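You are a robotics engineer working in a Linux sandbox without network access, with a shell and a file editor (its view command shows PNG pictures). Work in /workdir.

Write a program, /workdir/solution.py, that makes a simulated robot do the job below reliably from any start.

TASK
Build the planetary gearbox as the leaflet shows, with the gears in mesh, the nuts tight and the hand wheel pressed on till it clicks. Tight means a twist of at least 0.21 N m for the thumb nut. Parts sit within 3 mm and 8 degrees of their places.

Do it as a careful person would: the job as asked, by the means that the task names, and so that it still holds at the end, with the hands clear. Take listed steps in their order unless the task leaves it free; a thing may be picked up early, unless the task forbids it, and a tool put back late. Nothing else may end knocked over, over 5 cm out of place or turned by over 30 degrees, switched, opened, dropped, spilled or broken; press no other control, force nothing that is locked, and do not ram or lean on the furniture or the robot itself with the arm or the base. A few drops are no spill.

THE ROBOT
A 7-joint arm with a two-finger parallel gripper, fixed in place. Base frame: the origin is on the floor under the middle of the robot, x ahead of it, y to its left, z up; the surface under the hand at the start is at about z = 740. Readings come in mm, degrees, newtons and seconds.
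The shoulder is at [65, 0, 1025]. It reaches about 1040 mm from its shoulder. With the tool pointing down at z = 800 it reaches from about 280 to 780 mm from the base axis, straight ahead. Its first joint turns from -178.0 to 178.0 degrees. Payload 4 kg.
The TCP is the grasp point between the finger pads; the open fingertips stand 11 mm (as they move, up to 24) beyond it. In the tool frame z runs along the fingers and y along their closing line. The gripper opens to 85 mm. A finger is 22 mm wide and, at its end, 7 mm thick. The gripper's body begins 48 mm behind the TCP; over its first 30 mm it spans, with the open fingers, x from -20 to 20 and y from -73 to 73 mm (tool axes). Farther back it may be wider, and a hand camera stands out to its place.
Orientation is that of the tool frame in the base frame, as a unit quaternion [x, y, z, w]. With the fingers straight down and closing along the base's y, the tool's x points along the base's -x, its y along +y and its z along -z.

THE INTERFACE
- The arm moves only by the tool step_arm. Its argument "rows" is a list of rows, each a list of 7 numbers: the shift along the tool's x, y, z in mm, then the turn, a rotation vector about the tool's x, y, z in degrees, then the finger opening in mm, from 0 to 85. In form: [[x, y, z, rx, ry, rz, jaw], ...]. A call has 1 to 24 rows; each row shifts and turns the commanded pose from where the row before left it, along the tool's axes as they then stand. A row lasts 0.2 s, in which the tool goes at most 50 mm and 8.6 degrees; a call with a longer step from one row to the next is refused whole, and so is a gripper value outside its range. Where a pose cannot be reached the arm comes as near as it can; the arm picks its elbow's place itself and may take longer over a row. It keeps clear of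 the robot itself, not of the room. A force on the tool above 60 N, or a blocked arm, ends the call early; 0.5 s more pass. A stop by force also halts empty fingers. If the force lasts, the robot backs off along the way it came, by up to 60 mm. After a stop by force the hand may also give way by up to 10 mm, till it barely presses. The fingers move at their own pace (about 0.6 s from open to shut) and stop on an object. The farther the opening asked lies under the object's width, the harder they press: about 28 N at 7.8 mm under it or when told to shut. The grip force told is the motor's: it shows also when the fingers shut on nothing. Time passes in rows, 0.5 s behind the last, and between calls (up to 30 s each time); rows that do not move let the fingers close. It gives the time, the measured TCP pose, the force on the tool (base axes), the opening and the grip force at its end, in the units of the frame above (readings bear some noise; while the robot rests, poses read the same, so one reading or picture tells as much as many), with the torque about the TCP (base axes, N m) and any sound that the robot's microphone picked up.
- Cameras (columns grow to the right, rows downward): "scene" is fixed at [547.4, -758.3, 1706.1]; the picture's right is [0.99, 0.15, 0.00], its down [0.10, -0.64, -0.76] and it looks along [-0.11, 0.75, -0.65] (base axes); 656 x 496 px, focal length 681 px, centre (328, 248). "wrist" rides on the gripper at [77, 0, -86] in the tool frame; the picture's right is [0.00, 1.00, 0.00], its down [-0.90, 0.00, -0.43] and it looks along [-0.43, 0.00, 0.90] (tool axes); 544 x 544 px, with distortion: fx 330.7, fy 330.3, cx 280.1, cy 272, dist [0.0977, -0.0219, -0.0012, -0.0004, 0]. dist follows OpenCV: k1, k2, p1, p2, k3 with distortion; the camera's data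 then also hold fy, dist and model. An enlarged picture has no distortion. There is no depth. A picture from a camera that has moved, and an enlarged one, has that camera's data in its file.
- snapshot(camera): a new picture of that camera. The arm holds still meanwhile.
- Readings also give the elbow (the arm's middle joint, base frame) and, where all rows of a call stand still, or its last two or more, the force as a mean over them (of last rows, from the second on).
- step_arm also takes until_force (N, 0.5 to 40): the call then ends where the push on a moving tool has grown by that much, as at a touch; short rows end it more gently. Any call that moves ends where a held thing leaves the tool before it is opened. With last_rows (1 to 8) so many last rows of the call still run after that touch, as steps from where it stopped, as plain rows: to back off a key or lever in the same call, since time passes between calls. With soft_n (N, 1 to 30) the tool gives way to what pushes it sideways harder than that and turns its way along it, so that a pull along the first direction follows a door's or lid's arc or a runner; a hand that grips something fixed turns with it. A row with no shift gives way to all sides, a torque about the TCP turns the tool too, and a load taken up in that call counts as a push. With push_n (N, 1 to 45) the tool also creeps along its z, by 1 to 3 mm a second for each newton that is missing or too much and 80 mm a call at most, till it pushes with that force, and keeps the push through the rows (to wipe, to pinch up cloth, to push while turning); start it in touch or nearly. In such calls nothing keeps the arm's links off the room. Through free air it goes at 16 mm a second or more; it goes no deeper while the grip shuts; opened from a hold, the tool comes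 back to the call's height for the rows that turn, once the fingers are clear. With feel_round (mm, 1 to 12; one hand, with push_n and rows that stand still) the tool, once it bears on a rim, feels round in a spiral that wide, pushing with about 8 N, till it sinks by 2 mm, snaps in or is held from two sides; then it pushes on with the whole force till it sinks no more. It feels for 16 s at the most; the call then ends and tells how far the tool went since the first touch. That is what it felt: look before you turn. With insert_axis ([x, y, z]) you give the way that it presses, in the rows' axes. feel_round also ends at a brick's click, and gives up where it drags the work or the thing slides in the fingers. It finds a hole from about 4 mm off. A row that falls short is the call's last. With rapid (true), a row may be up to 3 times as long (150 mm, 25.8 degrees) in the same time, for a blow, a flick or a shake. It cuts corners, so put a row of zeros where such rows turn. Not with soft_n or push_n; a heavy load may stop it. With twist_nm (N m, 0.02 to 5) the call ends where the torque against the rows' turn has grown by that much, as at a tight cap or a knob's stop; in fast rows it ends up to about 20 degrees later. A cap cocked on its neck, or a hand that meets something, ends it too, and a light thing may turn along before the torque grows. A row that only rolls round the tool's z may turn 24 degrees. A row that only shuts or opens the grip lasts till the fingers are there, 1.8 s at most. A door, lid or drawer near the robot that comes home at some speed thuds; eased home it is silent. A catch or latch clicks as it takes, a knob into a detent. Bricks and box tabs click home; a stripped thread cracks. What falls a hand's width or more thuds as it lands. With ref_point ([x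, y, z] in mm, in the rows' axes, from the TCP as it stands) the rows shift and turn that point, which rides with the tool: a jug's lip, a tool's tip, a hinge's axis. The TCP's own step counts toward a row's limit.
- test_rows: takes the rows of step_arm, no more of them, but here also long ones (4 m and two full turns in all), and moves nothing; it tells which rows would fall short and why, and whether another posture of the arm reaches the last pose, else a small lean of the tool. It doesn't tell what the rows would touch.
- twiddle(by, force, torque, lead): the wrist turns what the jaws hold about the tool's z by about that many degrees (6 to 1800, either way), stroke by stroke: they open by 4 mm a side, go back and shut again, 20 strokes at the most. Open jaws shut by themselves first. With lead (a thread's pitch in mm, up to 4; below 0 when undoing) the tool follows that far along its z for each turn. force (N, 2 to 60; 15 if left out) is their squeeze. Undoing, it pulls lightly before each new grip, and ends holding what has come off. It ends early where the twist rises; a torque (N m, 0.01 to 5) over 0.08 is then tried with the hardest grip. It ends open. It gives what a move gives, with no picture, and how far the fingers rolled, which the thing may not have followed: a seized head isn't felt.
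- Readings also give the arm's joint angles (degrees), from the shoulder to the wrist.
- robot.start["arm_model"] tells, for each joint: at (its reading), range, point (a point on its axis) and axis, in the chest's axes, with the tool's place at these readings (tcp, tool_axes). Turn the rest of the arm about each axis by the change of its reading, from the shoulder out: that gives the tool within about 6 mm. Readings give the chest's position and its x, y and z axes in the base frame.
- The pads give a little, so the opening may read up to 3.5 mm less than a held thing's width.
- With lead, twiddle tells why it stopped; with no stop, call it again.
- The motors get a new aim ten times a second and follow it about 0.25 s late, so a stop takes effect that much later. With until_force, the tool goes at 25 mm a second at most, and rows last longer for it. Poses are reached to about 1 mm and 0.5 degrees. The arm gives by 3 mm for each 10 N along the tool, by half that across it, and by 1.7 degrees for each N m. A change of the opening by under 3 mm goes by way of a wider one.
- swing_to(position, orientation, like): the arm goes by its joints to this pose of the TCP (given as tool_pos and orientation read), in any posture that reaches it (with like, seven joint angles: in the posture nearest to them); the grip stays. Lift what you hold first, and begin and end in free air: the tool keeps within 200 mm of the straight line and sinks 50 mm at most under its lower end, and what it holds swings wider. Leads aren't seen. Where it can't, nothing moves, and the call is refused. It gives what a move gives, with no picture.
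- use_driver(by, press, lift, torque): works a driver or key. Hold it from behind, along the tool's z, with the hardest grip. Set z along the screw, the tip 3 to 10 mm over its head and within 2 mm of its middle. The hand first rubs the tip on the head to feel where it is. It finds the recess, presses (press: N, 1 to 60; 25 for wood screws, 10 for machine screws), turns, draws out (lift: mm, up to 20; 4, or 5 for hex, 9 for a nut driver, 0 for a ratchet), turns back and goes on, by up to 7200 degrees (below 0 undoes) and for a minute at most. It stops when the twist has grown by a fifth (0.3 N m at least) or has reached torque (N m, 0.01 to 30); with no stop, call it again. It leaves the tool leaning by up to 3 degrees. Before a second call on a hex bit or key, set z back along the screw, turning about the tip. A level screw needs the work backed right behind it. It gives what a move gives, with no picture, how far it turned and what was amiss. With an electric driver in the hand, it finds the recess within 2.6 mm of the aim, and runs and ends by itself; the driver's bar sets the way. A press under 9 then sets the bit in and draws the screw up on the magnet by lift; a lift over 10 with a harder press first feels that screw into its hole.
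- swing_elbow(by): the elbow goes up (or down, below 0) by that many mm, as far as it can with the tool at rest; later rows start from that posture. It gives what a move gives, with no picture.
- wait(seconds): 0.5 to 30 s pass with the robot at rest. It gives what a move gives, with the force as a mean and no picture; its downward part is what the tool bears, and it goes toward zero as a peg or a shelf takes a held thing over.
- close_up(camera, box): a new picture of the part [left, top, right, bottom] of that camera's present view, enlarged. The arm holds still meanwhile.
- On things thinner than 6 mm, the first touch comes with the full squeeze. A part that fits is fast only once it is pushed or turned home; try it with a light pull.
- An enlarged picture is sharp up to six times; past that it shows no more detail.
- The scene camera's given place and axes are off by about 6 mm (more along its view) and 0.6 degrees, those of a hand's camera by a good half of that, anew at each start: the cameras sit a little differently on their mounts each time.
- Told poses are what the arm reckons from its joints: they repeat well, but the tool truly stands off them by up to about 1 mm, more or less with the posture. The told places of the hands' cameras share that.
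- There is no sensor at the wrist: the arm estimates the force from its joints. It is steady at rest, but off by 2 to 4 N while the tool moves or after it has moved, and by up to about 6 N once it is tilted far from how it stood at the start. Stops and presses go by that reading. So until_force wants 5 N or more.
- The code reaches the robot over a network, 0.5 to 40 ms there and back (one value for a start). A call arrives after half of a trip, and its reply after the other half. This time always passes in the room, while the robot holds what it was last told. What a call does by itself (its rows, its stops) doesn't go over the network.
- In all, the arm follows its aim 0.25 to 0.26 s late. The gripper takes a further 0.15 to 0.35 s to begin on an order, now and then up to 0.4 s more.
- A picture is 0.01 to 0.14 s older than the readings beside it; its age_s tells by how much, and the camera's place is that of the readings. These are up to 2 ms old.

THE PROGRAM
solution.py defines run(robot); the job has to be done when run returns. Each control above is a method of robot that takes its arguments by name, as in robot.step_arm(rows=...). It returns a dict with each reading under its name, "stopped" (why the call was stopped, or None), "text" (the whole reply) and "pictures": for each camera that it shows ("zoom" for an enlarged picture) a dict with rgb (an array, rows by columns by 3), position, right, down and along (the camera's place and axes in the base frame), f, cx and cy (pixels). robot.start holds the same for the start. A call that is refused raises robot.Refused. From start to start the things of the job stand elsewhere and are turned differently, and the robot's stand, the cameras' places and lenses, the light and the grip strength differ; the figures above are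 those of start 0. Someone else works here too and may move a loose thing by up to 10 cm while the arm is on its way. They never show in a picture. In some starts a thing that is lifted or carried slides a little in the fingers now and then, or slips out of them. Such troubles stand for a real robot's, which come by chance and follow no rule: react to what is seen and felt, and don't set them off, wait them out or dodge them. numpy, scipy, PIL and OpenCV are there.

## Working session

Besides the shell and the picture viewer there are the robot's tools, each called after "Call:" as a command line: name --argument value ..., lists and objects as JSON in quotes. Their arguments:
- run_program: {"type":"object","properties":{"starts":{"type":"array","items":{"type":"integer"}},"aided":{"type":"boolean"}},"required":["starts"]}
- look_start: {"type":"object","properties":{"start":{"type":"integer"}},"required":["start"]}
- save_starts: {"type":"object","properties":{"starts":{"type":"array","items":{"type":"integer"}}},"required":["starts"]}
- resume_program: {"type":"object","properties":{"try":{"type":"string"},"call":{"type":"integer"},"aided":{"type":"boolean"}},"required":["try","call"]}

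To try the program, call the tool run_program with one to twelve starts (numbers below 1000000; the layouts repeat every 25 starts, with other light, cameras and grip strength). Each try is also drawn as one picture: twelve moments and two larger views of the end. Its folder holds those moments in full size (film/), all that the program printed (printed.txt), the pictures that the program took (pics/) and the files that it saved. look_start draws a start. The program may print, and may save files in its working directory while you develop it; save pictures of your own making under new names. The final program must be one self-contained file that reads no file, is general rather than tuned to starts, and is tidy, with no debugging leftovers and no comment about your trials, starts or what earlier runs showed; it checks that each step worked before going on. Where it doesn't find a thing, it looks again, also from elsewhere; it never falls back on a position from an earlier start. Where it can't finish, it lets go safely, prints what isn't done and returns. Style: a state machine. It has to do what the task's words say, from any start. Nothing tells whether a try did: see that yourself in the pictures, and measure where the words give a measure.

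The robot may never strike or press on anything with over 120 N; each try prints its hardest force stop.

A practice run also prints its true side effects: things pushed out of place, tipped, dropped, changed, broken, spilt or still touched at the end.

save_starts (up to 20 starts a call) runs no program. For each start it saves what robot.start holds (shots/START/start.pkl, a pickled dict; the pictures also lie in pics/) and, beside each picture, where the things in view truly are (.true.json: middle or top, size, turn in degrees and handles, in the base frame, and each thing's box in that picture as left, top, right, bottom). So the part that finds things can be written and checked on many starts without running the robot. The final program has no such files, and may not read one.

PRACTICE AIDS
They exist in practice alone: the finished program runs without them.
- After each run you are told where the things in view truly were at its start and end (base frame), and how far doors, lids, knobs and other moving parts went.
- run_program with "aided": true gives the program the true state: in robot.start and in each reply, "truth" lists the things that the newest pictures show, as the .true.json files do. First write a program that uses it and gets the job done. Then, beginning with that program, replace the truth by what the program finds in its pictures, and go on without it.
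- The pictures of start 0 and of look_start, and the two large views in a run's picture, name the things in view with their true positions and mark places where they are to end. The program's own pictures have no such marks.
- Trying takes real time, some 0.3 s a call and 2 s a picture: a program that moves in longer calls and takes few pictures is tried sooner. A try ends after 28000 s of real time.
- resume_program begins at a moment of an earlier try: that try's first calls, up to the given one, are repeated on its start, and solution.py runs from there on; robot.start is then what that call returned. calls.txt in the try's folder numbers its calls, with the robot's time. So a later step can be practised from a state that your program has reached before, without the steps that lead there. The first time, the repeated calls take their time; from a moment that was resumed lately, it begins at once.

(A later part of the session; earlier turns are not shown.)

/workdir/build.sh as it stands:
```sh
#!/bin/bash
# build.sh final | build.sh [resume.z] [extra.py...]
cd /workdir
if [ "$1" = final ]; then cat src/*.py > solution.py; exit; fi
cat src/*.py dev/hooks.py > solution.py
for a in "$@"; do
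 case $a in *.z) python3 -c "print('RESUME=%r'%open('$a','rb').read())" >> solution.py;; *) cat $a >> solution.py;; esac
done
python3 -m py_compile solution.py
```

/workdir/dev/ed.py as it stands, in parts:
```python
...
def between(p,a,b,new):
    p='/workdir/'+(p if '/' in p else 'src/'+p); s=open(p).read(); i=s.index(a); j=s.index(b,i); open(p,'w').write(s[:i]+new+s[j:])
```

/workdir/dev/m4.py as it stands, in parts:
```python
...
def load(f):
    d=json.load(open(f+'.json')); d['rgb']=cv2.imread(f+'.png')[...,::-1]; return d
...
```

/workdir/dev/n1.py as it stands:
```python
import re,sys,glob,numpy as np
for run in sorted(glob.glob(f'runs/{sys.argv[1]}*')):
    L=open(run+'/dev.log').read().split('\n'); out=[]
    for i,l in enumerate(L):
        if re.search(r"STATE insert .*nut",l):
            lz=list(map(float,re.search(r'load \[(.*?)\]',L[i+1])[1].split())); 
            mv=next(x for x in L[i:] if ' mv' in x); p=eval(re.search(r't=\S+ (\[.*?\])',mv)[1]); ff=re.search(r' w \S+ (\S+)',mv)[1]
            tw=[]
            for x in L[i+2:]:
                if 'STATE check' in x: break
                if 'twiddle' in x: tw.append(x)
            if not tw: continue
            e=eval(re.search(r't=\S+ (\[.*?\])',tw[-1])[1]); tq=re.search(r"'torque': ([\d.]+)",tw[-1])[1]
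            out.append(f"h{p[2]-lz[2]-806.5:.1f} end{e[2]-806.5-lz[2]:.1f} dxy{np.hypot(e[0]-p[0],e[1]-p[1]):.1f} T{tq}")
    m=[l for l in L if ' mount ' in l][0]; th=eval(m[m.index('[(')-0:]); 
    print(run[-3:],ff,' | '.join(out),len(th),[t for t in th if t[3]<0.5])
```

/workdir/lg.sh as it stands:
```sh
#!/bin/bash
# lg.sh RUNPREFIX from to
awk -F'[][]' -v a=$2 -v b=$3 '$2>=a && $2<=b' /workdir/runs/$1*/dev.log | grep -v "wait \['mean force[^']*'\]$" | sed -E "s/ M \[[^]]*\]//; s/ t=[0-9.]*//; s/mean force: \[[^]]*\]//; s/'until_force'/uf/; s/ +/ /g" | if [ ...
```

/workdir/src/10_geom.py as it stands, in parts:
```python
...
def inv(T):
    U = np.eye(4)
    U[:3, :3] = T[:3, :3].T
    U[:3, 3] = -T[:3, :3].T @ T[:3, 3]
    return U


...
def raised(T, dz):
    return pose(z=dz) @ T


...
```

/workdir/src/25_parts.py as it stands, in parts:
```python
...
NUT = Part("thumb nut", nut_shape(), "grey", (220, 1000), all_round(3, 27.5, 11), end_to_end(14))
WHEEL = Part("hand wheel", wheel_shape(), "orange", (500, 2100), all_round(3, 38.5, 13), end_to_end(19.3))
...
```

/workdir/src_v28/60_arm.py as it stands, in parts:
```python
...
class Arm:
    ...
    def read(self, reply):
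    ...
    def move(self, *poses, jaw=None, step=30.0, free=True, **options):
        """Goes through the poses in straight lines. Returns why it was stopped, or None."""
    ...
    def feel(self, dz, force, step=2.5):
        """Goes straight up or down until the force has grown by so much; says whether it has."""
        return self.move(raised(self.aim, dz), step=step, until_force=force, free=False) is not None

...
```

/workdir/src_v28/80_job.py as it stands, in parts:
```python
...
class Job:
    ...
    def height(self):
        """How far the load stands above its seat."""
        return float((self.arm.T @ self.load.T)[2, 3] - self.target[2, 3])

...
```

Call:
run_program --starts '[22,23,14,183]' --aided true

```text
start 22: the program ran to its end; ended at 1610 s after 704 calls; force stops 0; side effects: none; picture: runs/031_start22/film.png
truly, at the start (base frame, mm): planet carrier middle [488.0, 630.0, 759.0], turned -113.0 degrees; ring gear middle [642.0, 414.0, 748.0], turned -176.0 degrees; sun gear middle [303.0, 462.0, 773.0], turned 154.0 degrees; bearing bridge middle [661.0, -85.0, 744.0], turned 90.0 degrees; planet gear middle [605.0, 538.0, 755.0], turned -85.0 degrees; planet bush middle [351.0, -96.0, 755.0], turned 29.0 degrees; spacer middle [372.0, -291.0, 750.0], turned -1.0 degrees; planet gear middle [463.0, 454.0, 755.0], turned -89.0 degrees; planet bush middle [458.0, 36.0, 755.0], turned 112.0 degrees; spacer middle [395.0, 187.0, 750.0], turned 157.0 degrees; planet gear middle [507.0, 391.0, 755.0], turned 175.0 degrees; planet bush middle [400.0, 145.0, 755.0], turned -139.0 degrees; spacer middle [364.0, 279.0, 750.0], turned -38.0 degrees; thumb nut middle [554.0, 35.0, 747.0], turned 68.0 degrees; thumb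 nut middle [604.0, 42.0, 747.0], turned -167.0 degrees; thumb nut middle [690.0, -229.0, 747.0], turned -97.0 degrees
truly, at the end (base frame, mm): planet carrier middle [549.0, 200.0, 771.0], turned -91.0 degrees; ring gear middle [545.0, 208.0, 769.0], turned 150.0 degrees; sun gear middle [540.0, 200.0, 795.0], turned 103.0 degrees; bearing bridge middle [549.0, 216.0, 802.0], turned 150.0 degrees; planet gear middle [575.0, 200.0, 776.0], turned -119.0 degrees; planet bush middle [576.0, 200.0, 776.0], turned 95.0 degrees; planet gear middle [522.0, 169.0, 776.0], turned -89.0 degrees; planet bush middle [522.0, 169.0, 776.0], turned 150.0 degrees; spacer middle [466.0, 200.0, 787.0], turned 131.0 degrees; planet gear middle [522.0, 231.0, 776.0], turned 121.0 degrees; planet bush middle [522.0, 231.0, 776.0], turned 142.0 degrees; spacer middle [578.0, 264.0, 787.0], turned -112.0 degrees; thumb nut middle [577.0, 264.0, 813.0], turned 89.0 degrees; thumb nut middle [466.0, 200.0, 813.0], turned 165.0 degrees; thumb nut middle [577.0, 136.0, 813.0], turned 19.0 degrees; hand wheel middle [540.0, 200.0, 827.0], turned -163.0 degrees
[70] edge [304.39 341.3  746.9 ]
[90] edge [ 304.69 -353.72  746.9 ]
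[110] edge [ 304.81 -447.54  754.8 ]
[704] the gearbox is built

start 23: the program ran to its end; ended at 2380 s after 1087 calls; force stops 0; side effects: gb nut on the floor; picture: runs/031_start23/film.png
truly, at the start (base frame, mm): planet carrier middle [469.0, 489.0, 759.0], turned 0.0 degrees; ring gear middle [626.0, 508.0, 748.0], turned -99.0 degrees; sun gear middle [581.0, 706.0, 773.0], turned 28.0 degrees; bearing bridge middle [681.0, 66.0, 744.0], turned -161.0 degrees; planet gear middle [661.0, 643.0, 755.0], turned -171.0 degrees; planet bush middle [552.0, -88.0, 755.0], turned -23.0 degrees; spacer middle [502.0, -56.0, 750.0], turned -84.0 degrees; planet gear middle [425.0, 766.0, 755.0], turned 158.0 degrees; planet bush middle [478.0, -256.0, 755.0], turned 51.0 degrees; spacer middle [468.0, 130.0, 750.0], turned 78.0 degrees; planet gear middle [460.0, 632.0, 755.0], turned 150.0 degrees; planet bush middle [442.0, -53.0, 755.0], turned 37.0 degrees; spacer middle [474.0, 63.0, 750.0], turned -144.0 degrees; thumb nut middle [692.0, -81.0, 747.0], turned 150.0 degrees; thumb nut middle [361.0, 60.0, 747.0], turned 47.0 degrees; thumb nut middle [705.0, -195.0, 747.0], turned -124.0 degrees
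truly, at the end (base frame, mm): planet carrier middle [586.0, 258.0, 771.0], turned 30.0 degrees; ring gear middle [581.0, 250.0, 769.0], turned -90.0 degrees; sun gear middle [590.0, 250.0, 795.0], turned 15.0 degrees; bearing bridge middle [600.0, 267.0, 802.0], turned 150.0 degrees; planet gear middle [626.0, 250.0, 776.0], turned 180.0 degrees; planet bush middle [626.0, 251.0, 776.0], turned 48.0 degrees; spacer middle [627.0, 186.0, 787.0], turned -41.0 degrees; planet gear middle [572.0, 282.0, 776.0], turned 60.0 degrees; planet bush middle [573.0, 219.0, 776.0], turned 131.0 degrees; spacer middle [516.0, 250.0, 787.0], turned 59.0 degrees; planet gear middle [573.0, 219.0, 776.0], turned 150.0 degrees; planet bush middle [572.0, 282.0, 776.0], turned 27.0 degrees; spacer middle [627.0, 314.0, 787.0], turned -180.0 degrees; thumb nut middle [516.0, 250.0, 813.0], turned 134.0 degrees; thumb nut middle [627.0, 186.0, 813.0], turned -26.0 degrees; hand wheel middle [406.0, -115.0, 749.0], turned -73.0 degrees
[79] edge [344.81 280.66 746.9 ]
[98] edge [ 353.97 -271.46  746.9 ]
[118] edge [ 356.42 -364.94  754.8 ]
[512] spacer: not under the hand
[608] thumb nut: stuck above its seat
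[747] thumb nut: not in sight
[869] thumb nut: not in sight
[988] thumb nut: not in sight
[1086] thumb nut: not in sight
[1087] not done: thumb nut, hand wheel

start 14: the program ran to its end; ended at 1753 s after 824 calls; force stops 0; side effects: none; picture: runs/031_start14/film.png
truly, at the start (base frame, mm): planet carrier middle [270.0, 442.0, 759.0], turned -66.0 degrees; ring gear middle [298.0, 789.0, 748.0], turned 138.0 degrees; sun gear middle [234.0, 557.0, 773.0], turned -167.0 degrees; bearing bridge middle [576.0, 354.0, 744.0], turned -127.0 degrees; planet gear middle [189.0, 677.0, 755.0], turned 32.0 degrees; planet bush middle [503.0, 193.0, 755.0], turned 130.0 degrees; spacer middle [421.0, 285.0, 750.0], turned -135.0 degrees; planet gear middle [76.0, 741.0, 755.0], turned -126.0 degrees; planet bush middle [355.0, 366.0, 755.0], turned 57.0 degrees; spacer middle [374.0, 335.0, 750.0], turned 129.0 degrees; planet gear middle [-16.0, 697.0, 755.0], turned -126.0 degrees; planet bush middle [521.0, 539.0, 755.0], turned -30.0 degrees; spacer middle [773.0, 451.0, 750.0], turned -116.0 degrees; thumb nut middle [512.0, 125.0, 747.0], turned 42.0 degrees; thumb nut middle [450.0, 185.0, 747.0], turned 161.0 degrees; thumb nut middle [715.0, 239.0, 747.0], turned -69.0 degrees
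truly, at the end (base frame, mm): planet carrier middle [388.0, 529.0, 771.0], turned -46.0 degrees; ring gear middle [391.0, 521.0, 769.0], turned 75.0 degrees; sun gear middle [382.0, 523.0, 795.0], turned 177.0 degrees; bearing bridge middle [377.0, 541.0, 802.0], turned -165.0 degrees; planet gear middle [408.0, 548.0, 776.0], turned 16.0 degrees; planet bush middle [391.0, 488.0, 776.0], turned -159.0 degrees; spacer middle [363.0, 595.0, 787.0], turned -154.0 degrees; planet gear middle [347.0, 533.0, 776.0], turned 166.0 degrees; planet bush middle [348.0, 533.0, 776.0], turned -14.0 degrees; spacer middle [330.0, 471.0, 787.0], turned -143.0 degrees; planet gear middle [391.0, 489.0, 776.0], turned -133.0 degrees; thumb nut middle [363.0, 595.0, 813.0], turned -72.0 degrees; thumb nut middle [330.0, 471.0, 813.0], turned 159.0 degrees; thumb nut middle [453.0, 504.0, 813.0], turned 55.0 degrees; hand wheel middle [382.0, 523.0, 827.0], turned -102.0 degrees
[69] edge [538.77  34.32 746.9 ]
[88] edge [466.25 106.58 746.9 ]
[107] edge [164.45 406.8  754.8 ]
[551] thumb nut: not under the hand
[824] the gearbox is built

start 183: the program ran to its end; ended at 986 s after 497 calls; force stops 0; side effects: gb nut on the floor; gb bush on the floor; gb nut on the floor; picture: runs/031_start183/film.png
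truly, at the start (base frame, mm): planet carrier middle [118.0, 443.0, 759.0], turned 83.0 degrees; ring gear middle [244.0, 651.0, 748.0], turned -135.0 degrees; sun gear middle [310.0, 527.0, 773.0], turned -9.0 degrees; bearing bridge middle [836.0, 256.0, 744.0], turned -70.0 degrees; planet gear middle [400.0, 258.0, 755.0], turned -22.0 degrees; planet bush middle [547.0, 344.0, 755.0], turned 130.0 degrees; spacer middle [421.0, 165.0, 750.0], turned -139.0 degrees; planet gear middle [127.0, 720.0, 755.0], turned 58.0 degrees; planet bush middle [689.0, 282.0, 755.0], turned 148.0 degrees; spacer middle [298.0, 309.0, 750.0], turned 33.0 degrees; planet gear middle [-7.0, 658.0, 755.0], turned 35.0 degrees; planet bush middle [530.0, 43.0, 755.0], turned -116.0 degrees; spacer middle [722.0, 182.0, 750.0], turned -177.0 degrees; thumb nut middle [768.0, 46.0, 747.0], turned 89.0 degrees; thumb nut middle [591.0, 22.0, 747.0], turned -47.0 degrees; thumb nut middle [502.0, 140.0, 747.0], turned -27.0 degrees
truly, at the end (base frame, mm): planet carrier middle [408.0, 420.0, 771.0], turned 76.0 degrees; ring gear middle [244.0, 651.0, 748.0], turned -135.0 degrees; sun gear middle [310.0, 527.0, 773.0], turned -9.0 degrees; bearing bridge middle [836.0, 256.0, 744.0], turned -70.0 degrees; planet gear middle [400.0, 258.0, 755.0], turned -22.0 degrees; planet bush middle [427.0, 383.0, 776.0], turned -165.0 degrees; spacer middle [421.0, 165.0, 750.0], turned -139.0 degrees; planet gear middle [127.0, 720.0, 755.0], turned 58.0 degrees; planet bush middle [442.0, 444.0, 776.0], turned 174.0 degrees; spacer middle [298.0, 309.0, 750.0], turned 33.0 degrees; spacer middle [722.0, 182.0, 750.0], turned -177.0 degrees; thumb nut middle [768.0, 46.0, 747.0], turned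 89.0 degrees; hand wheel middle [581.0, 114.0, 749.0], turned 72.0 degrees; leaflet middle [634.0, 602.0, 873.0], turned -43.0 degrees
[72] edge [555.84 -64.4  746.9 ]
[91] edge [537.79 -46.01 746.9 ]
[110] edge [490.    1.5 754.8]
[262] planet bush: not in sight
[340] planet bush: not in sight
[418] planet bush: not in sight
[496] planet bush: not in sight
[497] not done: planet bush, ring gear, planet gear, planet gear, planet gear, sun gear, spacer, spacer, spacer, bearing bridge, thumb nut, thumb nut, thumb nut, hand wheel
```

```bash
cd /workdir && for r in 23 183; do grep -o "^\[[0-9]*\].*heard: thud.*" runs/031_start$r/dev.log | sed -E 's/ .*heard/ heard/' | tr '\n' ' '; echo; done; ./lg.sh 031_start23 596 618 | cut -c1-200; grep -h "WRING" runs/031_start22/dev.log | awk '{printf "%s ",$NF}'; echo; python3 dev/n1.py 031 | cut -c1-200; python3 dev/n1.py 028 | cut -c1-200
```

```text
[78] heard: thud [79] heard: thud 
[71] heard: thud, thud [90] heard: thud [110] heard: thud, thud 
[596] mv1 [704.8, -195.6, 781.4] F [0.6, 0.0, 0.1] w 43.7 0.0 
[597] mv3 {uf: 8} [704.5, -195.0, 766.7] F [0.0, -1.8, 0.1] w 43.7 0.1 
[598] mv2 [704.4, -195.0, 766.4] F [-0.4, -1.9, 0.3] w 27.6 34.9 
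[599] mv2 [704.3, -194.8, 778.5] F [-1.3, 0.2, -0.4] w 27.6 35.1 
[599] STATE carry (14, 'thumb nut') real 619
[600] mv22 [627.9, 187.0, 865.8] F [1.1, -1.9, -0.1] w 27.6 34.5 
[600] STATE aim (14, 'thumb nut') real 623
[602] held thumb nut q=0.90 [ 0.63 -0.41 -1.16] [ 1.65 -0.12 0.09]
[603] fit find_seat plate q=0.92 [591.05 250.1 740.03] yaw 0.03 tilt 0.00 d [ 0.15 -0.25 0.16 0. 0. -0.01]
[604] mv2 [627.6, 185.5, 857.3] F [1.0, -1.6, 0.0] w 27.6 35.5 
[604] STATE insert (14, 'thumb nut') real 628
[604] load [ 0.63 -0.41 25.77 1.65 -0.12 -0. ] target [ 0. 0. 0. -0. -0. -170.1]
[605] mv11 {uf: 9} [627.8, 185.4, 844.6] F [-1.5, -1.0, -0.2] w 27.6 34.2 stopped in row 9: TOUCH
[606] mv6 {uf: 12} [627.2, 184.9, 839.6] F [0.6, -1.5, 0.4] w 27.3 35.0 stopped in row 6: TOUCH
[606] offset [0.01 0.91 7.32] aim [0.01 0.9 0.02]
[607] mv4 {uf: 15} [627.2, 184.9, 839.6] F [-1.3, -3.2, 2.2] w 27.3 34.6 stopped in row 4: TOUCH
[607] offset [0.05 0.97 7.32] aim [0.01 0.9 0.02]
[608] mv4 [627.5, 185.3, 857.1] F [0.8, -0.4, 1.9] w 27.3 35.0 
[608] PRINT thumb nut: stuck above its seat
[608] STATE carry (14, 'thumb nut') real 632
[609] mv3 [627.9, 185.5, 864.1] F [0.0, -0.5, -0.3] w 27.3 35.2 
[609] STATE aim (14, 'thumb nut') real 634
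[611] held thumb nut q=0.93 [ 0.3 0.03 -0.43] [-0.4 0.3 0.25]
[612] fit find_seat plate q=0.92 [591.23 250.25 739.62] yaw 0.03 tilt 0.00 d [ 0.18 0.15 -0.41 0. 0. -0.01]
[613] mv2 [628.5, 185.8, 855.9] F [1.1, -1.3, 0.9] w 27.3 34.8 
[613] STATE insert (14, 'thumb nut') real 638
[613] load [ 0.92 -0.37 25.34 1.25 0.19 -0.01] target [ 0. 0. 0. -0. -0. -170.28]
[614] mv11 {uf: 9} [627.1, 185.0, 840.0] F [-1.2, -0.5, 1.7] w 27.3 35.0 stopped in row 9: TOUCH
[614] offset [-0.31 1.34 8.55] aim [-0.23 1.38 0.03]
[614] STATE screw (14, 'thumb nut') real 639
[615] twiddle {'by': 900, 'torque': 0.15, 'lead': 1.25} [626.5, 185.6, 838.2] F [-2.2, -0.4, 1.0] w 41.1 0.1 | fingers rolled: 900.0 | strokes: 6
[616] mv20 [626.4, 186.2, 837.9] F [0.6, 0.6, -0.8] w 41.1 0.1 
[617] twiddle {'by': 900, 'torque': 0.15, 'lead': 1.25} [627.2, 185.4, 836.0] F [0.1, -0.2, 1.4] w 41.1 0.0 | fingers rolled: 900.0 | strokes: 6
[618] mv24 [626.8, 185.3, 835.5] F [-0.3, 0.1, 0.2] w 41.1 0.0 
0.137 0.160 0.080 0.261 0.152 0.291 0.451 0.280 0.201 0.050 0.019 0.331 0.268 0.294 0.348 0.313 0.181 -0.020 0.140 0.239 0.020 0.107 0.271 0.323 0.359 
t14 23.1 h7.8 end2.0 dxy0.6 T0.15 | h8.0 end1.8 dxy0.9 T0.15 | h7.8 end0.9 dxy0.7 T0.15 17 [('planet gear', -15, 696, 0.45)]
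183 23.1  17 [('planet gear', 400, 257, 0.37), ('planet gear', 128, 719, 0.28), ('planet gear', -8, 657, 0.35), ('sun gear', 310, 526, 0.44), ('spacer', 720, 181, 0.43)]
t22 26.3 h8.1 end3.6 dxy1.5 T0.15 | h8.1 end4.2 dxy0.4 T0.15 | h8.3 end4.5 dxy0.6 T0.15 17 []
t23 34.4 h12.3 end2.2 dxy2.2 T0.15 | h8.2 end2.7 dxy1.8 T0.15 | h7.8 end2.5 dxy0.8 T0.15 17 [('spacer', 468, 129, 0.47), ('planet gear', 425, 767, 0.32), ('planet gear', 662, 644, 0.43)]
151 31.6 h8.0 end1.9 dxy0.8 T0.15 | h8.0 end2.4 dxy0.6 T0.15 | h8.2 end2.8 dxy0.8 T0.15 17 [('planet gear', 212, 469, 0.43), ('planet gear', 205, 755, 0.41)]
175 24.5 h6.8 end3.0 dxy0.3 T0.15 | h7.9 end-0.3 dxy0.5 T0.15 | h8.0 end2.1 dxy0.7 T0.15 17 [('planet gear', 163, 399, 0.37), ('planet gear', 101, 446, 0.38), ('sun gear', -81, 690, 0.33), ('planet ge
177 32.1 h7.5 end3.4 dxy0.4 T0.15 | h7.0 end-2.3 dxy0.1 T0.15 | h7.9 end-2.4 dxy0.6 T0.15 17 [('planet gear', 130, 395, 0.48), ('planet gear', -104, 651, 0.4), ('sun gear', 250, 843, 0.46)]
180 32.2 h8.2 end3.8 dxy1.5 T0.15 | h7.8 end3.1 dxy1.8 T0.15 | h8.0 end2.2 dxy1.6 T0.15 17 [('sun gear', -6, 574, 0.44), ('planet gear', 57, 747, 0.43), ('planet gear', 52, 653, 0.42), ('planet gear',
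181 38.1 h8.3 end2.3 dxy1.3 T0.15 | h8.1 end1.3 dxy2.1 T0.15 | h8.0 end1.9 dxy0.7 T0.15 17 [('planet gear', 210, 371, 0.43), ('planet gear', -41, 620, 0.43), ('sun gear', 15, 758, 0.49)]
183 19.8 h8.1 end1.2 dxy1.6 T0.15 | h8.1 end2.3 dxy1.1 T0.15 | h8.0 end2.4 dxy0.7 T0.15 17 [('planet gear', 399, 257, 0.39), ('planet gear', 127, 718, 0.28), ('planet gear', -8, 656, 0.32), ('sun gear
184 21.9 h7.0 end1.3 dxy0.5 T0.15 | h7.8 end1.2 dxy0.5 T0.15 | h8.0 end2.4 dxy0.3 T0.15 17 [('planet gear', 50, 507, 0.41), ('planet gear', 138, 698, 0.4), ('planet gear', 51, 609, 0.45), ('sun gear',
186 32.7 h7.9 end1.7 dxy0.9 T0.15 | h7.7 end2.7 dxy0.6 T0.15 | h7.7 end1.7 dxy1.5 T0.15 17 [('planet gear', 176, 337, 0.44), ('planet gear', 122, 623, 0.43), ('planet gear', 63, 585, 0.48)]
```

```bash
cd /workdir && python3 - <<'E'
exec(open('dev/ed.py').read())
between('80_job.py','        """Lowers the load onto its seat by feel."""','        arm.move(raised(arm.aim, max(5, step.depth','''        """Lowers the load by feel onto its seat; a nut only to its thread, and the wheel to its shaft."""
        arm, step = self.arm, self.step
        special = {NUT: (step.depth - 3.5, self.screw), WHEEL: (step.depth + 2, self.press)}
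        low_enough, then = special.get(step.part, (2, self.release))
        arm.move(raised(self.target, -2) @ inv(self.load.T), step=2.5, until_force=9, free=False)
        for force in (12, 15):
            if low_enough < self.height() < step.depth - 2:
                arm.feel(-self.height() - 2, force)
        if self.height() < low_enough:
            return then
''')
E
sed -n '/def insert/,/def release/p' src/80_job.py; ./build.sh; cp -r src src_v32
```

```text
    def insert(self):
        """Lowers the load by feel onto its seat; a nut only to its thread, and the wheel to its shaft."""
        arm, step = self.arm, self.step
        special = {NUT: (step.depth - 3.5, self.screw), WHEEL: (step.depth + 2, self.press)}
        low_enough, then = special.get(step.part, (2, self.release))
        arm.move(raised(self.target, -2) @ inv(self.load.T), step=2.5, until_force=9, free=False)
        for force in (12, 15):
            if low_enough < self.height() < step.depth - 2:
                arm.feel(-self.height() - 2, force)
        if self.height() < low_enough:
            return then
        arm.move(raised(arm.aim, max(5, step.depth + 10 - self.height())), step=5, free=False)
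        self.jams += 1
        return self.setback("stuck above its seat", self.carry if self.jams % 2 else self.set_down)

    def release(self):
```

Call:
run_program --starts '[14,21,16,20,47,48,129,183]' --aided true

```text
start 14: the program ran to its end; ended at 1547 s after 693 calls; force stops 0; side effects: none; picture: runs/032_start14/film.png
truly, at the start (base frame, mm): planet carrier middle [270.0, 442.0, 759.0], turned -66.0 degrees; ring gear middle [298.0, 789.0, 748.0], turned 138.0 degrees; sun gear middle [234.0, 557.0, 773.0], turned -167.0 degrees; bearing bridge middle [576.0, 354.0, 744.0], turned -127.0 degrees; planet gear middle [189.0, 677.0, 755.0], turned 32.0 degrees; planet bush middle [503.0, 193.0, 755.0], turned 130.0 degrees; spacer middle [421.0, 285.0, 750.0], turned -135.0 degrees; planet gear middle [76.0, 741.0, 755.0], turned -126.0 degrees; planet bush middle [355.0, 366.0, 755.0], turned 57.0 degrees; spacer middle [374.0, 335.0, 750.0], turned 129.0 degrees; planet gear middle [-16.0, 697.0, 755.0], turned -126.0 degrees; planet bush middle [521.0, 539.0, 755.0], turned -30.0 degrees; spacer middle [773.0, 451.0, 750.0], turned -116.0 degrees; thumb nut middle [512.0, 125.0, 747.0], turned 42.0 degrees; thumb nut middle [450.0, 185.0, 747.0], turned 161.0 degrees; thumb nut middle [715.0, 239.0, 747.0], turned -69.0 degrees
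truly, at the end (base frame, mm): planet carrier middle [389.0, 530.0, 771.0], turned -45.0 degrees; ring gear middle [380.0, 533.0, 769.0], turned -165.0 degrees; sun gear middle [382.0, 523.0, 795.0], turned -121.0 degrees; bearing bridge middle [377.0, 542.0, 802.0], turned -165.0 degrees; planet gear middle [408.0, 548.0, 776.0], turned 15.0 degrees; planet bush middle [392.0, 489.0, 776.0], turned -162.0 degrees; spacer middle [363.0, 595.0, 787.0], turned -163.0 degrees; planet gear middle [348.0, 533.0, 776.0], turned 165.0 degrees; planet bush middle [348.0, 533.0, 776.0], turned -18.0 degrees; spacer middle [330.0, 471.0, 787.0], turned 139.0 degrees; planet gear middle [392.0, 489.0, 776.0], turned -134.0 degrees; thumb nut middle [363.0, 595.0, 813.0], turned -79.0 degrees; thumb nut middle [330.0, 471.0, 813.0], turned 156.0 degrees; thumb nut middle [453.0, 504.0, 813.0], turned 50.0 degrees; hand wheel middle [382.0, 523.0, 827.0], turned -104.0 degrees
[468] thumb nut: stuck above its seat
[693] the gearbox is built

start 21: the program ran to its end; ended at 1389 s after 595 calls; force stops 0; side effects: none; picture: runs/032_start21/film.png
truly, at the start (base frame, mm): planet carrier middle [179.0, 430.0, 759.0], turned -112.0 degrees; ring gear middle [367.0, 624.0, 748.0], turned 141.0 degrees; sun gear middle [573.0, 502.0, 773.0], turned -179.0 degrees; bearing bridge middle [667.0, 312.0, 744.0], turned -58.0 degrees; planet gear middle [224.0, 807.0, 755.0], turned -113.0 degrees; planet bush middle [271.0, 405.0, 755.0], turned -9.0 degrees; spacer middle [258.0, 327.0, 750.0], turned 25.0 degrees; planet gear middle [197.0, 701.0, 755.0], turned -161.0 degrees; planet bush middle [468.0, 223.0, 755.0], turned -31.0 degrees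; spacer middle [634.0, 187.0, 750.0], turned -61.0 degrees; planet gear middle [83.0, 657.0, 755.0], turned -117.0 degrees; planet bush middle [747.0, 17.0, 755.0], turned -136.0 degrees; spacer middle [443.0, 191.0, 750.0], turned 90.0 degrees; thumb nut middle [675.0, 54.0, 747.0], turned 64.0 degrees; thumb nut middle [644.0, 6.0, 747.0], turned -79.0 degrees; thumb nut middle [545.0, 78.0, 747.0], turned 149.0 degrees
truly, at the end (base frame, mm): planet carrier middle [455.0, 373.0, 771.0], turned -166.0 degrees; ring gear middle [462.0, 380.0, 769.0], turned 75.0 degrees; sun gear middle [453.0, 382.0, 795.0], turned 146.0 degrees; bearing bridge middle [439.0, 368.0, 802.0], turned -45.0 degrees; planet gear middle [479.0, 407.0, 776.0], turned -163.0 degrees; planet bush middle [419.0, 392.0, 776.0], turned -57.0 degrees; planet gear middle [462.0, 347.0, 776.0], turned -163.0 degrees; planet bush middle [461.0, 347.0, 776.0], turned -54.0 degrees; spacer middle [524.0, 363.0, 787.0], turned 8.0 degrees; planet gear middle [418.0, 392.0, 776.0], turned 167.0 degrees; planet bush middle [479.0, 407.0, 776.0], turned -96.0 degrees; spacer middle [400.0, 329.0, 787.0], turned 107.0 degrees; thumb nut middle [524.0, 363.0, 813.0], turned -178.0 degrees; thumb nut middle [433.0, 453.0, 813.0], turned -179.0 degrees; thumb nut middle [400.0, 330.0, 813.0], turned 148.0 degrees; hand wheel middle [453.0, 382.0, 827.0], turned -15.0 degrees
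[595] the gearbox is built

start 16: the program ran to its end; ended at 1563 s after 694 calls; force stops 0; side effects: none; picture: runs/032_start16/film.png
truly, at the start (base frame, mm): planet carrier middle [101.0, 473.0, 759.0], turned -121.0 degrees; ring gear middle [212.0, 632.0, 748.0], turned 28.0 degrees; sun gear middle [429.0, 651.0, 773.0], turned -152.0 degrees; bearing bridge middle [621.0, 345.0, 744.0], turned 41.0 degrees; planet gear middle [22.0, 776.0, 755.0], turned -152.0 degrees; planet bush middle [282.0, 269.0, 755.0], turned -98.0 degrees; spacer middle [475.0, 157.0, 750.0], turned 57.0 degrees; planet gear middle [12.0, 583.0, 755.0], turned -133.0 degrees; planet bush middle [561.0, 140.0, 755.0], turned -41.0 degrees; spacer middle [298.0, 326.0, 750.0], turned -37.0 degrees; planet gear middle [268.0, 876.0, 755.0], turned -161.0 degrees; planet bush middle [631.0, 212.0, 755.0], turned -9.0 degrees; spacer middle [519.0, 178.0, 750.0], turned -144.0 degrees; thumb nut middle [575.0, 228.0, 747.0], turned -9.0 degrees; thumb nut middle [752.0, 321.0, 747.0], turned 146.0 degrees; thumb nut middle [654.0, 172.0, 747.0], turned -137.0 degrees
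truly, at the end (base frame, mm): planet carrier middle [388.0, 459.0, 771.0], turned -44.0 degrees; ring gear middle [391.0, 450.0, 769.0], turned 75.0 degrees; sun gear middle [382.0, 452.0, 795.0], turned -115.0 degrees; bearing bridge middle [399.0, 448.0, 802.0], turned 75.0 degrees; planet gear middle [346.0, 461.0, 776.0], turned 133.0 degrees; planet bush middle [347.0, 462.0, 776.0], turned -123.0 degrees; planet gear middle [392.0, 418.0, 776.0], turned -138.0 degrees; planet bush middle [392.0, 418.0, 776.0], turned 19.0 degrees; spacer middle [329.0, 401.0, 787.0], turned -53.0 degrees; planet gear middle [407.0, 479.0, 776.0], turned -167.0 degrees; planet bush middle [407.0, 478.0, 776.0], turned 75.0 degrees; spacer middle [453.0, 434.0, 787.0], turned 32.0 degrees; thumb nut middle [329.0, 400.0, 813.0], turned -15.0 degrees; thumb nut middle [362.0, 524.0, 813.0], turned 31.0 degrees; thumb nut middle [453.0, 434.0, 813.0], turned -20.0 degrees; hand wheel middle [382.0, 452.0, 827.0], turned -148.0 degrees
[163] ring gear: slipped from the fingers
[388] spacer: slipped from the fingers
[694] the gearbox is built

start 20: the program ran to its end; ended at 1505 s after 655 calls; force stops 0; side effects: none; picture: runs/032_start20/film.png
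truly, at the start (base frame, mm): planet carrier middle [205.0, 468.0, 759.0], turned -17.0 degrees; ring gear middle [241.0, 654.0, 748.0], turned -52.0 degrees; sun gear middle [159.0, 796.0, 773.0], turned -179.0 degrees; bearing bridge middle [574.0, 248.0, 744.0], turned 46.0 degrees; planet gear middle [-33.0, 666.0, 755.0], turned 178.0 degrees; planet bush middle [551.0, 458.0, 755.0], turned -72.0 degrees; spacer middle [294.0, 292.0, 750.0], turned -178.0 degrees; planet gear middle [76.0, 754.0, 755.0], turned -15.0 degrees; planet bush middle [534.0, 539.0, 755.0], turned 85.0 degrees; spacer middle [814.0, 242.0, 750.0], turned 35.0 degrees; planet gear middle [62.0, 517.0, 755.0], turned 49.0 degrees; planet bush middle [664.0, 155.0, 755.0], turned 43.0 degrees; spacer middle [743.0, 207.0, 750.0], turned 37.0 degrees; thumb nut middle [802.0, 108.0, 747.0], turned -69.0 degrees; thumb nut middle [675.0, 33.0, 747.0], turned -86.0 degrees; thumb nut middle [622.0, 102.0, 747.0], turned 108.0 degrees
truly, at the end (base frame, mm): planet carrier middle [373.0, 455.0, 771.0], turned 75.0 degrees; ring gear middle [375.0, 446.0, 769.0], turned -45.0 degrees; sun gear middle [382.0, 453.0, 795.0], turned 180.0 degrees; bearing bridge middle [400.0, 448.0, 802.0], turned 75.0 degrees; planet gear middle [347.0, 462.0, 776.0], turned 76.0 degrees; planet bush middle [347.0, 462.0, 776.0], turned -91.0 degrees; planet gear middle [407.0, 478.0, 776.0], turned -44.0 degrees; planet bush middle [407.0, 478.0, 776.0], turned 104.0 degrees; planet gear middle [391.0, 418.0, 776.0], turned 45.0 degrees; planet bush middle [391.0, 418.0, 776.0], turned 101.0 degrees; thumb nut middle [453.0, 434.0, 813.0], turned 65.0 degrees; thumb nut middle [329.0, 400.0, 813.0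], turned -62.0 degrees; thumb nut middle [362.0, 524.0, 813.0], turned -3.0 degrees; hand wheel middle [382.0, 453.0, 827.0], turned -33.0 degrees; leaflet middle [599.0, 690.0, 873.0], turned -44.0 degrees
[292] sun gear: not under the hand
[655] the gearbox is built

start 47: the program ran to its end; ended at 1366 s after 582 calls; force stops 0; side effects: none; picture: runs/032_start47/film.png
truly, at the start (base frame, mm): planet carrier middle [488.0, 630.0, 759.0], turned -113.0 degrees; ring gear middle [642.0, 414.0, 748.0], turned -176.0 degrees; sun gear middle [303.0, 462.0, 773.0], turned 154.0 degrees; bearing bridge middle [661.0, -85.0, 744.0], turned 90.0 degrees; planet gear middle [605.0, 537.0, 755.0], turned -85.0 degrees; planet bush middle [351.0, -96.0, 755.0], turned 29.0 degrees; spacer middle [372.0, -291.0, 750.0], turned -1.0 degrees; planet gear middle [463.0, 454.0, 755.0], turned -89.0 degrees; planet bush middle [458.0, 35.0, 755.0], turned 112.0 degrees; spacer middle [395.0, 187.0, 750.0], turned 157.0 degrees; planet gear middle [507.0, 390.0, 755.0], turned 174.0 degrees; planet bush middle [400.0, 144.0, 755.0], turned -139.0 degrees; spacer middle [364.0, 279.0, 750.0], turned -38.0 degrees; thumb nut middle [554.0, 35.0, 747.0], turned 68.0 degrees; thumb nut middle [604.0, 42.0, 747.0], turned -167.0 degrees; thumb nut middle [690.0, -229.0, 747.0], turned -97.0 degrees
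truly, at the end (base frame, mm): planet carrier middle [549.0, 200.0, 771.0], turned -90.0 degrees; ring gear middle [531.0, 199.0, 769.0], turned -90.0 degrees; sun gear middle [540.0, 200.0, 795.0], turned 45.0 degrees; bearing bridge middle [550.0, 216.0, 802.0], turned 150.0 degrees; planet gear middle [576.0, 200.0, 776.0], turned -120.0 degrees; planet bush middle [522.0, 168.0, 776.0], turned 92.0 degrees; planet gear middle [522.0, 168.0, 776.0], turned -90.0 degrees; planet bush middle [576.0, 199.0, 776.0], turned 147.0 degrees; spacer middle [466.0, 199.0, 787.0], turned 124.0 degrees; planet gear middle [523.0, 230.0, 776.0], turned 91.0 degrees; planet bush middle [522.0, 231.0, 776.0], turned 145.0 degrees; spacer middle [578.0, 264.0, 787.0], turned -106.0 degrees; thumb nut middle [466.0, 200.0, 813.0], turned 49.0 degrees; thumb nut middle [577.0, 136.0, 813.0], turned -88.0 degrees; thumb nut middle [577.0, 264.0, 813.0], turned -51.0 degrees; hand wheel middle [540.0, 200.0, 827.0], turned -161.0 degrees
[180] ring gear: not under the hand
[582] the gearbox is built

start 48: the program ran to its end; ended at 1497 s after 649 calls; force stops 0; side effects: none; picture: runs/032_start48/film.png
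truly, at the start (base frame, mm): planet carrier middle [469.0, 489.0, 759.0], turned 0.0 degrees; ring gear middle [626.0, 507.0, 748.0], turned -99.0 degrees; sun gear middle [581.0, 706.0, 773.0], turned 28.0 degrees; bearing bridge middle [681.0, 66.0, 744.0], turned -161.0 degrees; planet gear middle [662.0, 643.0, 755.0], turned -171.0 degrees; planet bush middle [552.0, -88.0, 755.0], turned -23.0 degrees; spacer middle [502.0, -56.0, 750.0], turned -84.0 degrees; planet gear middle [425.0, 766.0, 755.0], turned 158.0 degrees; planet bush middle [478.0, -256.0, 755.0], turned 51.0 degrees; spacer middle [468.0, 129.0, 750.0], turned 78.0 degrees; planet gear middle [460.0, 632.0, 755.0], turned 150.0 degrees; planet bush middle [442.0, -53.0, 755.0], turned 37.0 degrees; spacer middle [474.0, 63.0, 750.0], turned -144.0 degrees; thumb nut middle [692.0, -81.0, 747.0], turned 150.0 degrees; thumb nut middle [361.0, 60.0, 747.0], turned 47.0 degrees; thumb nut middle [705.0, -196.0, 747.0], turned -124.0 degrees
truly, at the end (base frame, mm): planet carrier middle [586.0, 258.0, 771.0], turned 30.0 degrees; ring gear middle [581.0, 250.0, 769.0], turned -90.0 degrees; sun gear middle [591.0, 250.0, 795.0], turned 15.0 degrees; bearing bridge middle [600.0, 266.0, 802.0], turned 150.0 degrees; planet gear middle [627.0, 250.0, 776.0], turned 179.0 degrees; planet bush middle [626.0, 250.0, 776.0], turned 46.0 degrees; planet gear middle [573.0, 281.0, 776.0], turned 59.0 degrees; planet bush middle [572.0, 219.0, 776.0], turned 132.0 degrees; spacer middle [516.0, 250.0, 787.0], turned 63.0 degrees; planet gear middle [572.0, 219.0, 776.0], turned 149.0 degrees; planet bush middle [573.0, 281.0, 776.0], turned 37.0 degrees; spacer middle [628.0, 314.0, 787.0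], turned -167.0 degrees; thumb nut middle [627.0, 314.0, 813.0], turned -176.0 degrees; thumb nut middle [516.0, 250.0, 813.0], turned 20.0 degrees; thumb nut middle [627.0, 186.0, 813.0], turned -20.0 degrees; hand wheel middle [591.0, 250.0, 827.0], turned -32.0 degrees
[297] planet gear: not under the hand
[649] the gearbox is built

start 129: the program ran to its end; ended at 1504 s after 681 calls; force stops 0; side effects: none; picture: runs/032_start129/film.png
truly, at the start (base frame, mm): planet carrier middle [199.0, 413.0, 759.0], turned 145.0 degrees; ring gear middle [309.0, 545.0, 748.0], turned -78.0 degrees; sun gear middle [172.0, 725.0, 773.0], turned -125.0 degrees; bearing bridge middle [867.0, 68.0, 744.0], turned -25.0 degrees; planet gear middle [88.0, 446.0, 755.0], turned -72.0 degrees; planet bush middle [324.0, 158.0, 755.0], turned 9.0 degrees; spacer middle [232.0, 277.0, 750.0], turned -14.0 degrees; planet gear middle [118.0, 578.0, 755.0], turned 4.0 degrees; planet bush middle [569.0, 296.0, 755.0], turned -113.0 degrees; spacer middle [613.0, 194.0, 750.0], turned 145.0 degrees; planet gear middle [84.0, 661.0, 755.0], turned 141.0 degrees; planet bush middle [374.0, 125.0, 755.0], turned -161.0 degrees; spacer middle [302.0, 203.0, 750.0], turned -118.0 degrees; thumb nut middle [501.0, 78.0, 747.0], turned 69.0 degrees; thumb nut middle [462.0, 20.0, 747.0], turned -110.0 degrees; thumb nut middle [693.0, 256.0, 747.0], turned -106.0 degrees
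truly, at the end (base frame, mm): planet carrier middle [408.0, 349.0, 771.0], turned 75.0 degrees; ring gear middle [410.0, 340.0, 769.0], turned -45.0 degrees; sun gear middle [417.0, 347.0, 795.0], turned -120.0 degrees; bearing bridge middle [404.0, 334.0, 802.0], turned -45.0 degrees; planet gear middle [426.0, 312.0, 776.0], turned -75.0 degrees; planet bush middle [383.0, 357.0, 776.0], turned -6.0 degrees; planet gear middle [382.0, 356.0, 776.0], turned -76.0 degrees; planet bush middle [443.0, 373.0, 776.0], turned -105.0 degrees; spacer middle [489.0, 328.0, 787.0], turned -151.0 degrees; planet gear middle [443.0, 373.0, 776.0], turned 105.0 degrees; planet bush middle [426.0, 312.0, 776.0], turned -101.0 degrees; spacer middle [365.0, 295.0, 787.0], turned -105.0 degrees; thumb nut middle [398.0, 418.0, 813.0], turned -39.0 degrees; thumb nut middle [365.0, 294.0, 813.0], turned -88.0 degrees; thumb nut middle [489.0, 328.0, 813.0], turned 10.0 degrees; hand wheel middle [417.0, 347.0, 827.0], turned 0.0 degrees
[236] planet gear: not under the hand
[681] the gearbox is built

start 183: the program ran to its end; ended at 1691 s after 810 calls; force stops 0; side effects: none; picture: runs/032_start183/film.png
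truly, at the start (base frame, mm): planet carrier middle [118.0, 443.0, 759.0], turned 83.0 degrees; ring gear middle [244.0, 651.0, 748.0], turned -135.0 degrees; sun gear middle [310.0, 527.0, 773.0], turned -9.0 degrees; bearing bridge middle [836.0, 256.0, 744.0], turned -70.0 degrees; planet gear middle [400.0, 258.0, 755.0], turned -22.0 degrees; planet bush middle [547.0, 344.0, 755.0], turned 130.0 degrees; spacer middle [421.0, 165.0, 750.0], turned -139.0 degrees; planet gear middle [127.0, 720.0, 755.0], turned 58.0 degrees; planet bush middle [689.0, 282.0, 755.0], turned 148.0 degrees; spacer middle [298.0, 309.0, 750.0], turned 33.0 degrees; planet gear middle [-7.0, 658.0, 755.0], turned 35.0 degrees; planet bush middle [530.0, 43.0, 755.0], turned -116.0 degrees; spacer middle [722.0, 182.0, 750.0], turned -177.0 degrees; thumb nut middle [768.0, 46.0, 747.0], turned 89.0 degrees; thumb nut middle [591.0, 22.0, 747.0], turned -47.0 degrees; thumb nut middle [502.0, 140.0, 747.0], turned -27.0 degrees
truly, at the end (base frame, mm): planet carrier middle [408.0, 419.0, 771.0], turned 76.0 degrees; ring gear middle [415.0, 427.0, 769.0], turned -165.0 degrees; sun gear middle [417.0, 417.0, 795.0], turned 5.0 degrees; bearing bridge middle [404.0, 404.0, 802.0], turned -45.0 degrees; planet gear middle [427.0, 383.0, 776.0], turned 14.0 degrees; planet bush middle [427.0, 383.0, 776.0], turned -128.0 degrees; planet gear middle [442.0, 443.0, 776.0], turned 12.0 degrees; planet bush middle [442.0, 443.0, 776.0], turned -178.0 degrees; spacer middle [365.0, 365.0, 787.0], turned 31.0 degrees; planet gear middle [382.0, 426.0, 776.0], turned -47.0 degrees; planet bush middle [382.0, 426.0, 776.0], turned -108.0 degrees; spacer middle [489.0, 398.0, 787.0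], turned -117.0 degrees; thumb nut middle [489.0, 398.0, 813.0], turned -138.0 degrees; thumb nut middle [398.0, 489.0, 813.0], turned -135.0 degrees; thumb nut middle [365.0, 365.0, 813.0], turned -30.0 degrees; hand wheel middle [417.0, 417.0, 827.0], turned 106.0 degrees
[95] planet bush: slipped from the fingers
[221] ring gear: stuck above its seat
[459] bearing bridge: slipped from the fingers
[810] the gearbox is built
```

```bash
cd /workdir; ./lg.sh 032_start14 458 476 | cut -c1-170 | grep -v "STATE\|find_seat"; echo; ./lg.sh 032_start183 212 229 | cut -c1-170| grep -v "STATE\|find_seat"; echo;  ./lg.sh 032_start183 448 460 q | cut -c1-190| grep -v "STATE\|find_seat"; grep -A12 "STATE grasp (12" runs/032_start129/dev.log | grep "grip\|held" | cut -c1-150; grep "held.*\(bridge\|carrier\)" runs/032_start{47,129,183}/dev.log runs/031_start22/dev.log| cut -c5-150
```

```text
[458] mv1 [450.0, 185.5, 782.5] F [0.8, 1.4, -0.5] w 43.7 0.0 
[459] mv4 {uf: 8} [450.2, 184.9, 767.0] F [1.4, 2.1, -0.1] w 43.7 0.1 
[460] mv2 [450.1, 184.9, 766.9] F [1.0, 2.3, 0.3] w 27.9 23.1 
[461] mv3 [450.4, 184.9, 778.9] F [0.7, 1.2, -2.5] w 27.9 23.0 
[462] mv22 [330.1, 471.3, 865.2] F [-0.8, 1.5, -1.2] w 27.3 22.5 
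[464] held thumb nut q=0.89 [ 0.06 0.19 -1.09] [-0.89 0.39 -0.1 ]
[466] mv2 [330.8, 472.1, 857.0] F [-2.3, 1.1, 1.3] w 27.3 21.9 
[466] load [ 0.06 0.19 25.85 -0.89 0.39 0. ] target [ 0. 0. 0. 0. 0. 150.07]
[467] mv11 {uf: 9} [330.3, 471.5, 845.3] F [-0.5, 1.1, 1.3] w 27.3 22.7 stopped in row 8: TOUCH
[468] mv3 [330.4, 471.6, 857.3] F [0.8, 1.8, -2.4] w 27.3 21.6 
[468] PRINT thumb nut: stuck above its seat
[469] mv3 [330.1, 471.5, 864.4] F [-1.5, 2.3, -0.4] w 27.3 22.3 
[471] held thumb nut q=0.90 [ 0.2 0.01 -0.48] [-0.05 -0.54 -0.01]
[473] mv2 [329.9, 471.9, 856.8] F [-0.8, 0.7, 1.3] w 27.3 21.8 
[473] load [ 0.25 0.21 25.37 -0.95 -0.15 0. ] target [ 0. 0. 0. 0. 0. 150.07]
[474] mv11 {uf: 9} [329.7, 470.8, 840.3] F [-1.8, 0.9, 0.9] w 27.3 21.7 stopped in row 10: TOUCH
[474] offset [0.26 0.28 8.45] aim [0.38 0.12 0. ]
[475] twiddle {'by': 900, 'torque': 0.15, 'lead': 1.25} [329.6, 470.9, 838.3] F [1.9, 1.3, 0.2] w 41.2 0.1 | fingers rolled: 900.0 | strokes: 6
[476] mv24 [329.1, 470.3, 837.8] F [0.2, 1.5, 0.6] w 41.2 0.2 

[212] mv17 [379.9, 460.9, 865.3] F [-0.4, 0.5, -1.1] w 14.7 21.7 
[214] held ring gear q=0.85 [ 0.52 -0.11 -1.28] [ 0. -0.04 -0.18]
[216] mv2 [379.5, 461.2, 855.4] F [-0.7, 0.2, -0.3] w 14.7 21.5 
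[216] load [ 0.52 58.09 24.69 0. -0.04 -0. ] target [ 0. 0. 0. -0. -0. -120.]
[217] mv24 {uf: 9} [380.0, 461.7, 795.4] F [1.4, -0.3, 0.5] w 15.0 21.1 
[218] mv5 {uf: 9} [379.8, 462.1, 792.5] F [0.4, -0.2, 2.2] w 15.0 21.6 stopped in row 5: TOUCH
[218] offset [-0.69 0.24 5.96] aim [-0.83 0.27 -0. ]
[219] mv4 {uf: 12} [379.9, 462.0, 792.5] F [0.7, 0.3, 1.7] w 15.0 21.9 stopped in row 4: TOUCH
[219] offset [-0.7 0.1 5.96] aim [-0.85 0.13 -0. ]
[220] mv4 {uf: 15} [379.8, 462.0, 792.5] F [-0.5, -2.2, 14.2] w 15.0 21.2 
[220] offset [-0.68 0.15 6. ] aim [-0.8 0.19 7.96]
[221] mv13 [379.6, 461.5, 848.2] F [0.2, 0.1, -1.1] w 15.0 21.3 
[221] PRINT ring gear: stuck above its seat
[222] mv3 [379.2, 461.3, 864.5] F [1.3, 0.6, -0.6] w 15.0 21.3 
[224] held ring gear q=0.87 [-0.56 -0.06 5.59] [ 0.06 -0.16 -0.5 ]
[226] mv2 [380.0, 461.7, 861.8] F [-0.1, 0.4, 0.1] w 15.0 21.3 
[226] load [-0.04 58.03 30.28 0.06 -0.2 -0. ] target [ 0. 0. 0. -0. -0. -120.]
[227] mv24 {uf: 9} [380.0, 462.1, 801.9] F [1.3, -0.7, 1.1] w 15.0 21.8 
[228] mv5 {uf: 9} [380.0, 462.4, 792.5] F [-1.5, -1.7, 5.6] w 15.0 21.2 
[228] offset [-0.71 0.53 0.51] aim [-0.45 0.52 2.53]
[229] mv1 [380.0, 462.4, 792.5] F [-1.7, -1.8, 4.6] w 15.0 21.6 

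[448] mv5 [654.5, 225.6, 920.5] F [-0.2, 0.2, 0.3] w 85.0 0.0 q [18, 51, -8, 50, 6, 79, -3] 
[451] fit measure bearing bridge q=0.91 [677.14 233.8 740. ] yaw 80.10 tilt 0.00 d [-0.11 0.06 0. 0. 0. 0.03]
[452] mv5 [648.7, 223.7, 785.5] F [-0.7, 0.8, -0.3] w 37.4 0.1 q [18, 58, -7, 62, 7, 61, -5] 
[454] fit measure bearing bridge q=0.92 [677.27 233.96 740. ] yaw 80.10 tilt 0.00 d [ 0.18 -0.1 0. 0. 0. -0. ]
[455] mv1 [649.0, 224.1, 777.1] F [0.3, 0.0, 1.1] w 37.4 0.1 q [18, 59, -7, 62, 7, 60, -5] 
[456] mv3 {uf: 8} [649.2, 224.2, 765.4] F [0.9, -0.4, 2.3] w 37.4 0.0 q [18, 60, -7, 62, 7, 59, -5] 
[457] mv2 [649.2, 224.2, 765.5] F [0.3, 0.0, 2.2] w 22.0 21.7 q [18, 60, -7, 62, 7, 59, -5] 
[458] mv3 [650.2, 223.3, 778.2] F [0.1, 0.2, -1.4] w 22.0 21.9 q [18, 59, -7, 61, 7, 60, -5] 
[459] mv20 [526.6, 336.1, 865.6] F [-1.1, 1.6, 1.4] w 11.5 0.1 q [30, 46, -11, 73, 8, 62, -8] stopped in row 13: the held thing left the tool; the commanded pose is now the measured one
[459] PRINT bearing bridge: slipped from the fingers
[460] mv2 [528.7, 333.1, 864.9] F [-0.2, 0.3, 0.9] w 30.8 0.1 q [30, 46, -10, 73, 8, 62, -8] 
[406]    grip 0.2s w 22 38 rest 0 askew 48 fits False [800.   4. 766.  61.  23.  42.]
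[416]    held bearing bridge q=0.95 [-0.22 -0.1  -0.55] [-0.08  0.55 -0.05]
/032_start47/dev.log:[68]    held planet carrier q=0.91 [0.1  0.04 0.05] [ 0.18 -0.13 -0.43]
/032_start47/dev.log:[88]    held planet carrier q=0.93 [ 0.85  0.16 -0.79] [ 0.1  -0.03 -0.24]
/032_start47/dev.log:[415]    held bearing bridge q=0.88 [-0.48  0.25 -0.51] [ 0.17  0.01 -0.05]
/032_start129/dev.log:[68]    held planet carrier q=0.94 [-0.35 -0.2  -0.74] [ 0.07  0.09 -0.06]
/032_start129/dev.log:[416]    held bearing bridge q=0.95 [-0.22 -0.1  -0.55] [-0.08  0.55 -0.05]
/032_start129/dev.log:[436]    held bearing bridge q=0.92 [ 0.59 -0.07 -0.97] [-0.1   0.36  0.11]
/032_start183/dev.log:[73]    held planet carrier q=0.92 [ 0.08 -0.12 -1.08] [ 0.03  0.14 -0.01]
/032_start183/dev.log:[442]    held bearing bridge q=0.89 [-0.64 -0.2   0.19] [-0.18  0.22 -0.22]
/032_start183/dev.log:[478]    held bearing bridge q=0.89 [ 0.82 -0.2  -0.72] [-0.04  0.16 -0.12]
/031_start22/dev.log:[158]    held planet carrier q=0.93 [ 0.2   0.25 -0.21] [-0.04  0.08  0.2 ]
/031_start22/dev.log:[178]    held planet carrier q=0.95 [ 0.26  0.02 -0.65] [ 0.02 -0.08 -0.23]
/031_start22/dev.log:[497]    held bearing bridge q=0.91 [ 0.21  0.06 -0.86] [ 0.07  0.25 -0.19]
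```

```bash
cd /workdir && ./build.sh final && awk 'length>120{print FILENAME": "FNR}' solution.py; python3 -c "import solution" && md5sum solution.py && grep -c "DEV HOOKS" solution.py; cp solution.py final_033.py
```

```text
f05087d91d7ec3ef80caf34da2c2b1b9  solution.py
0
```

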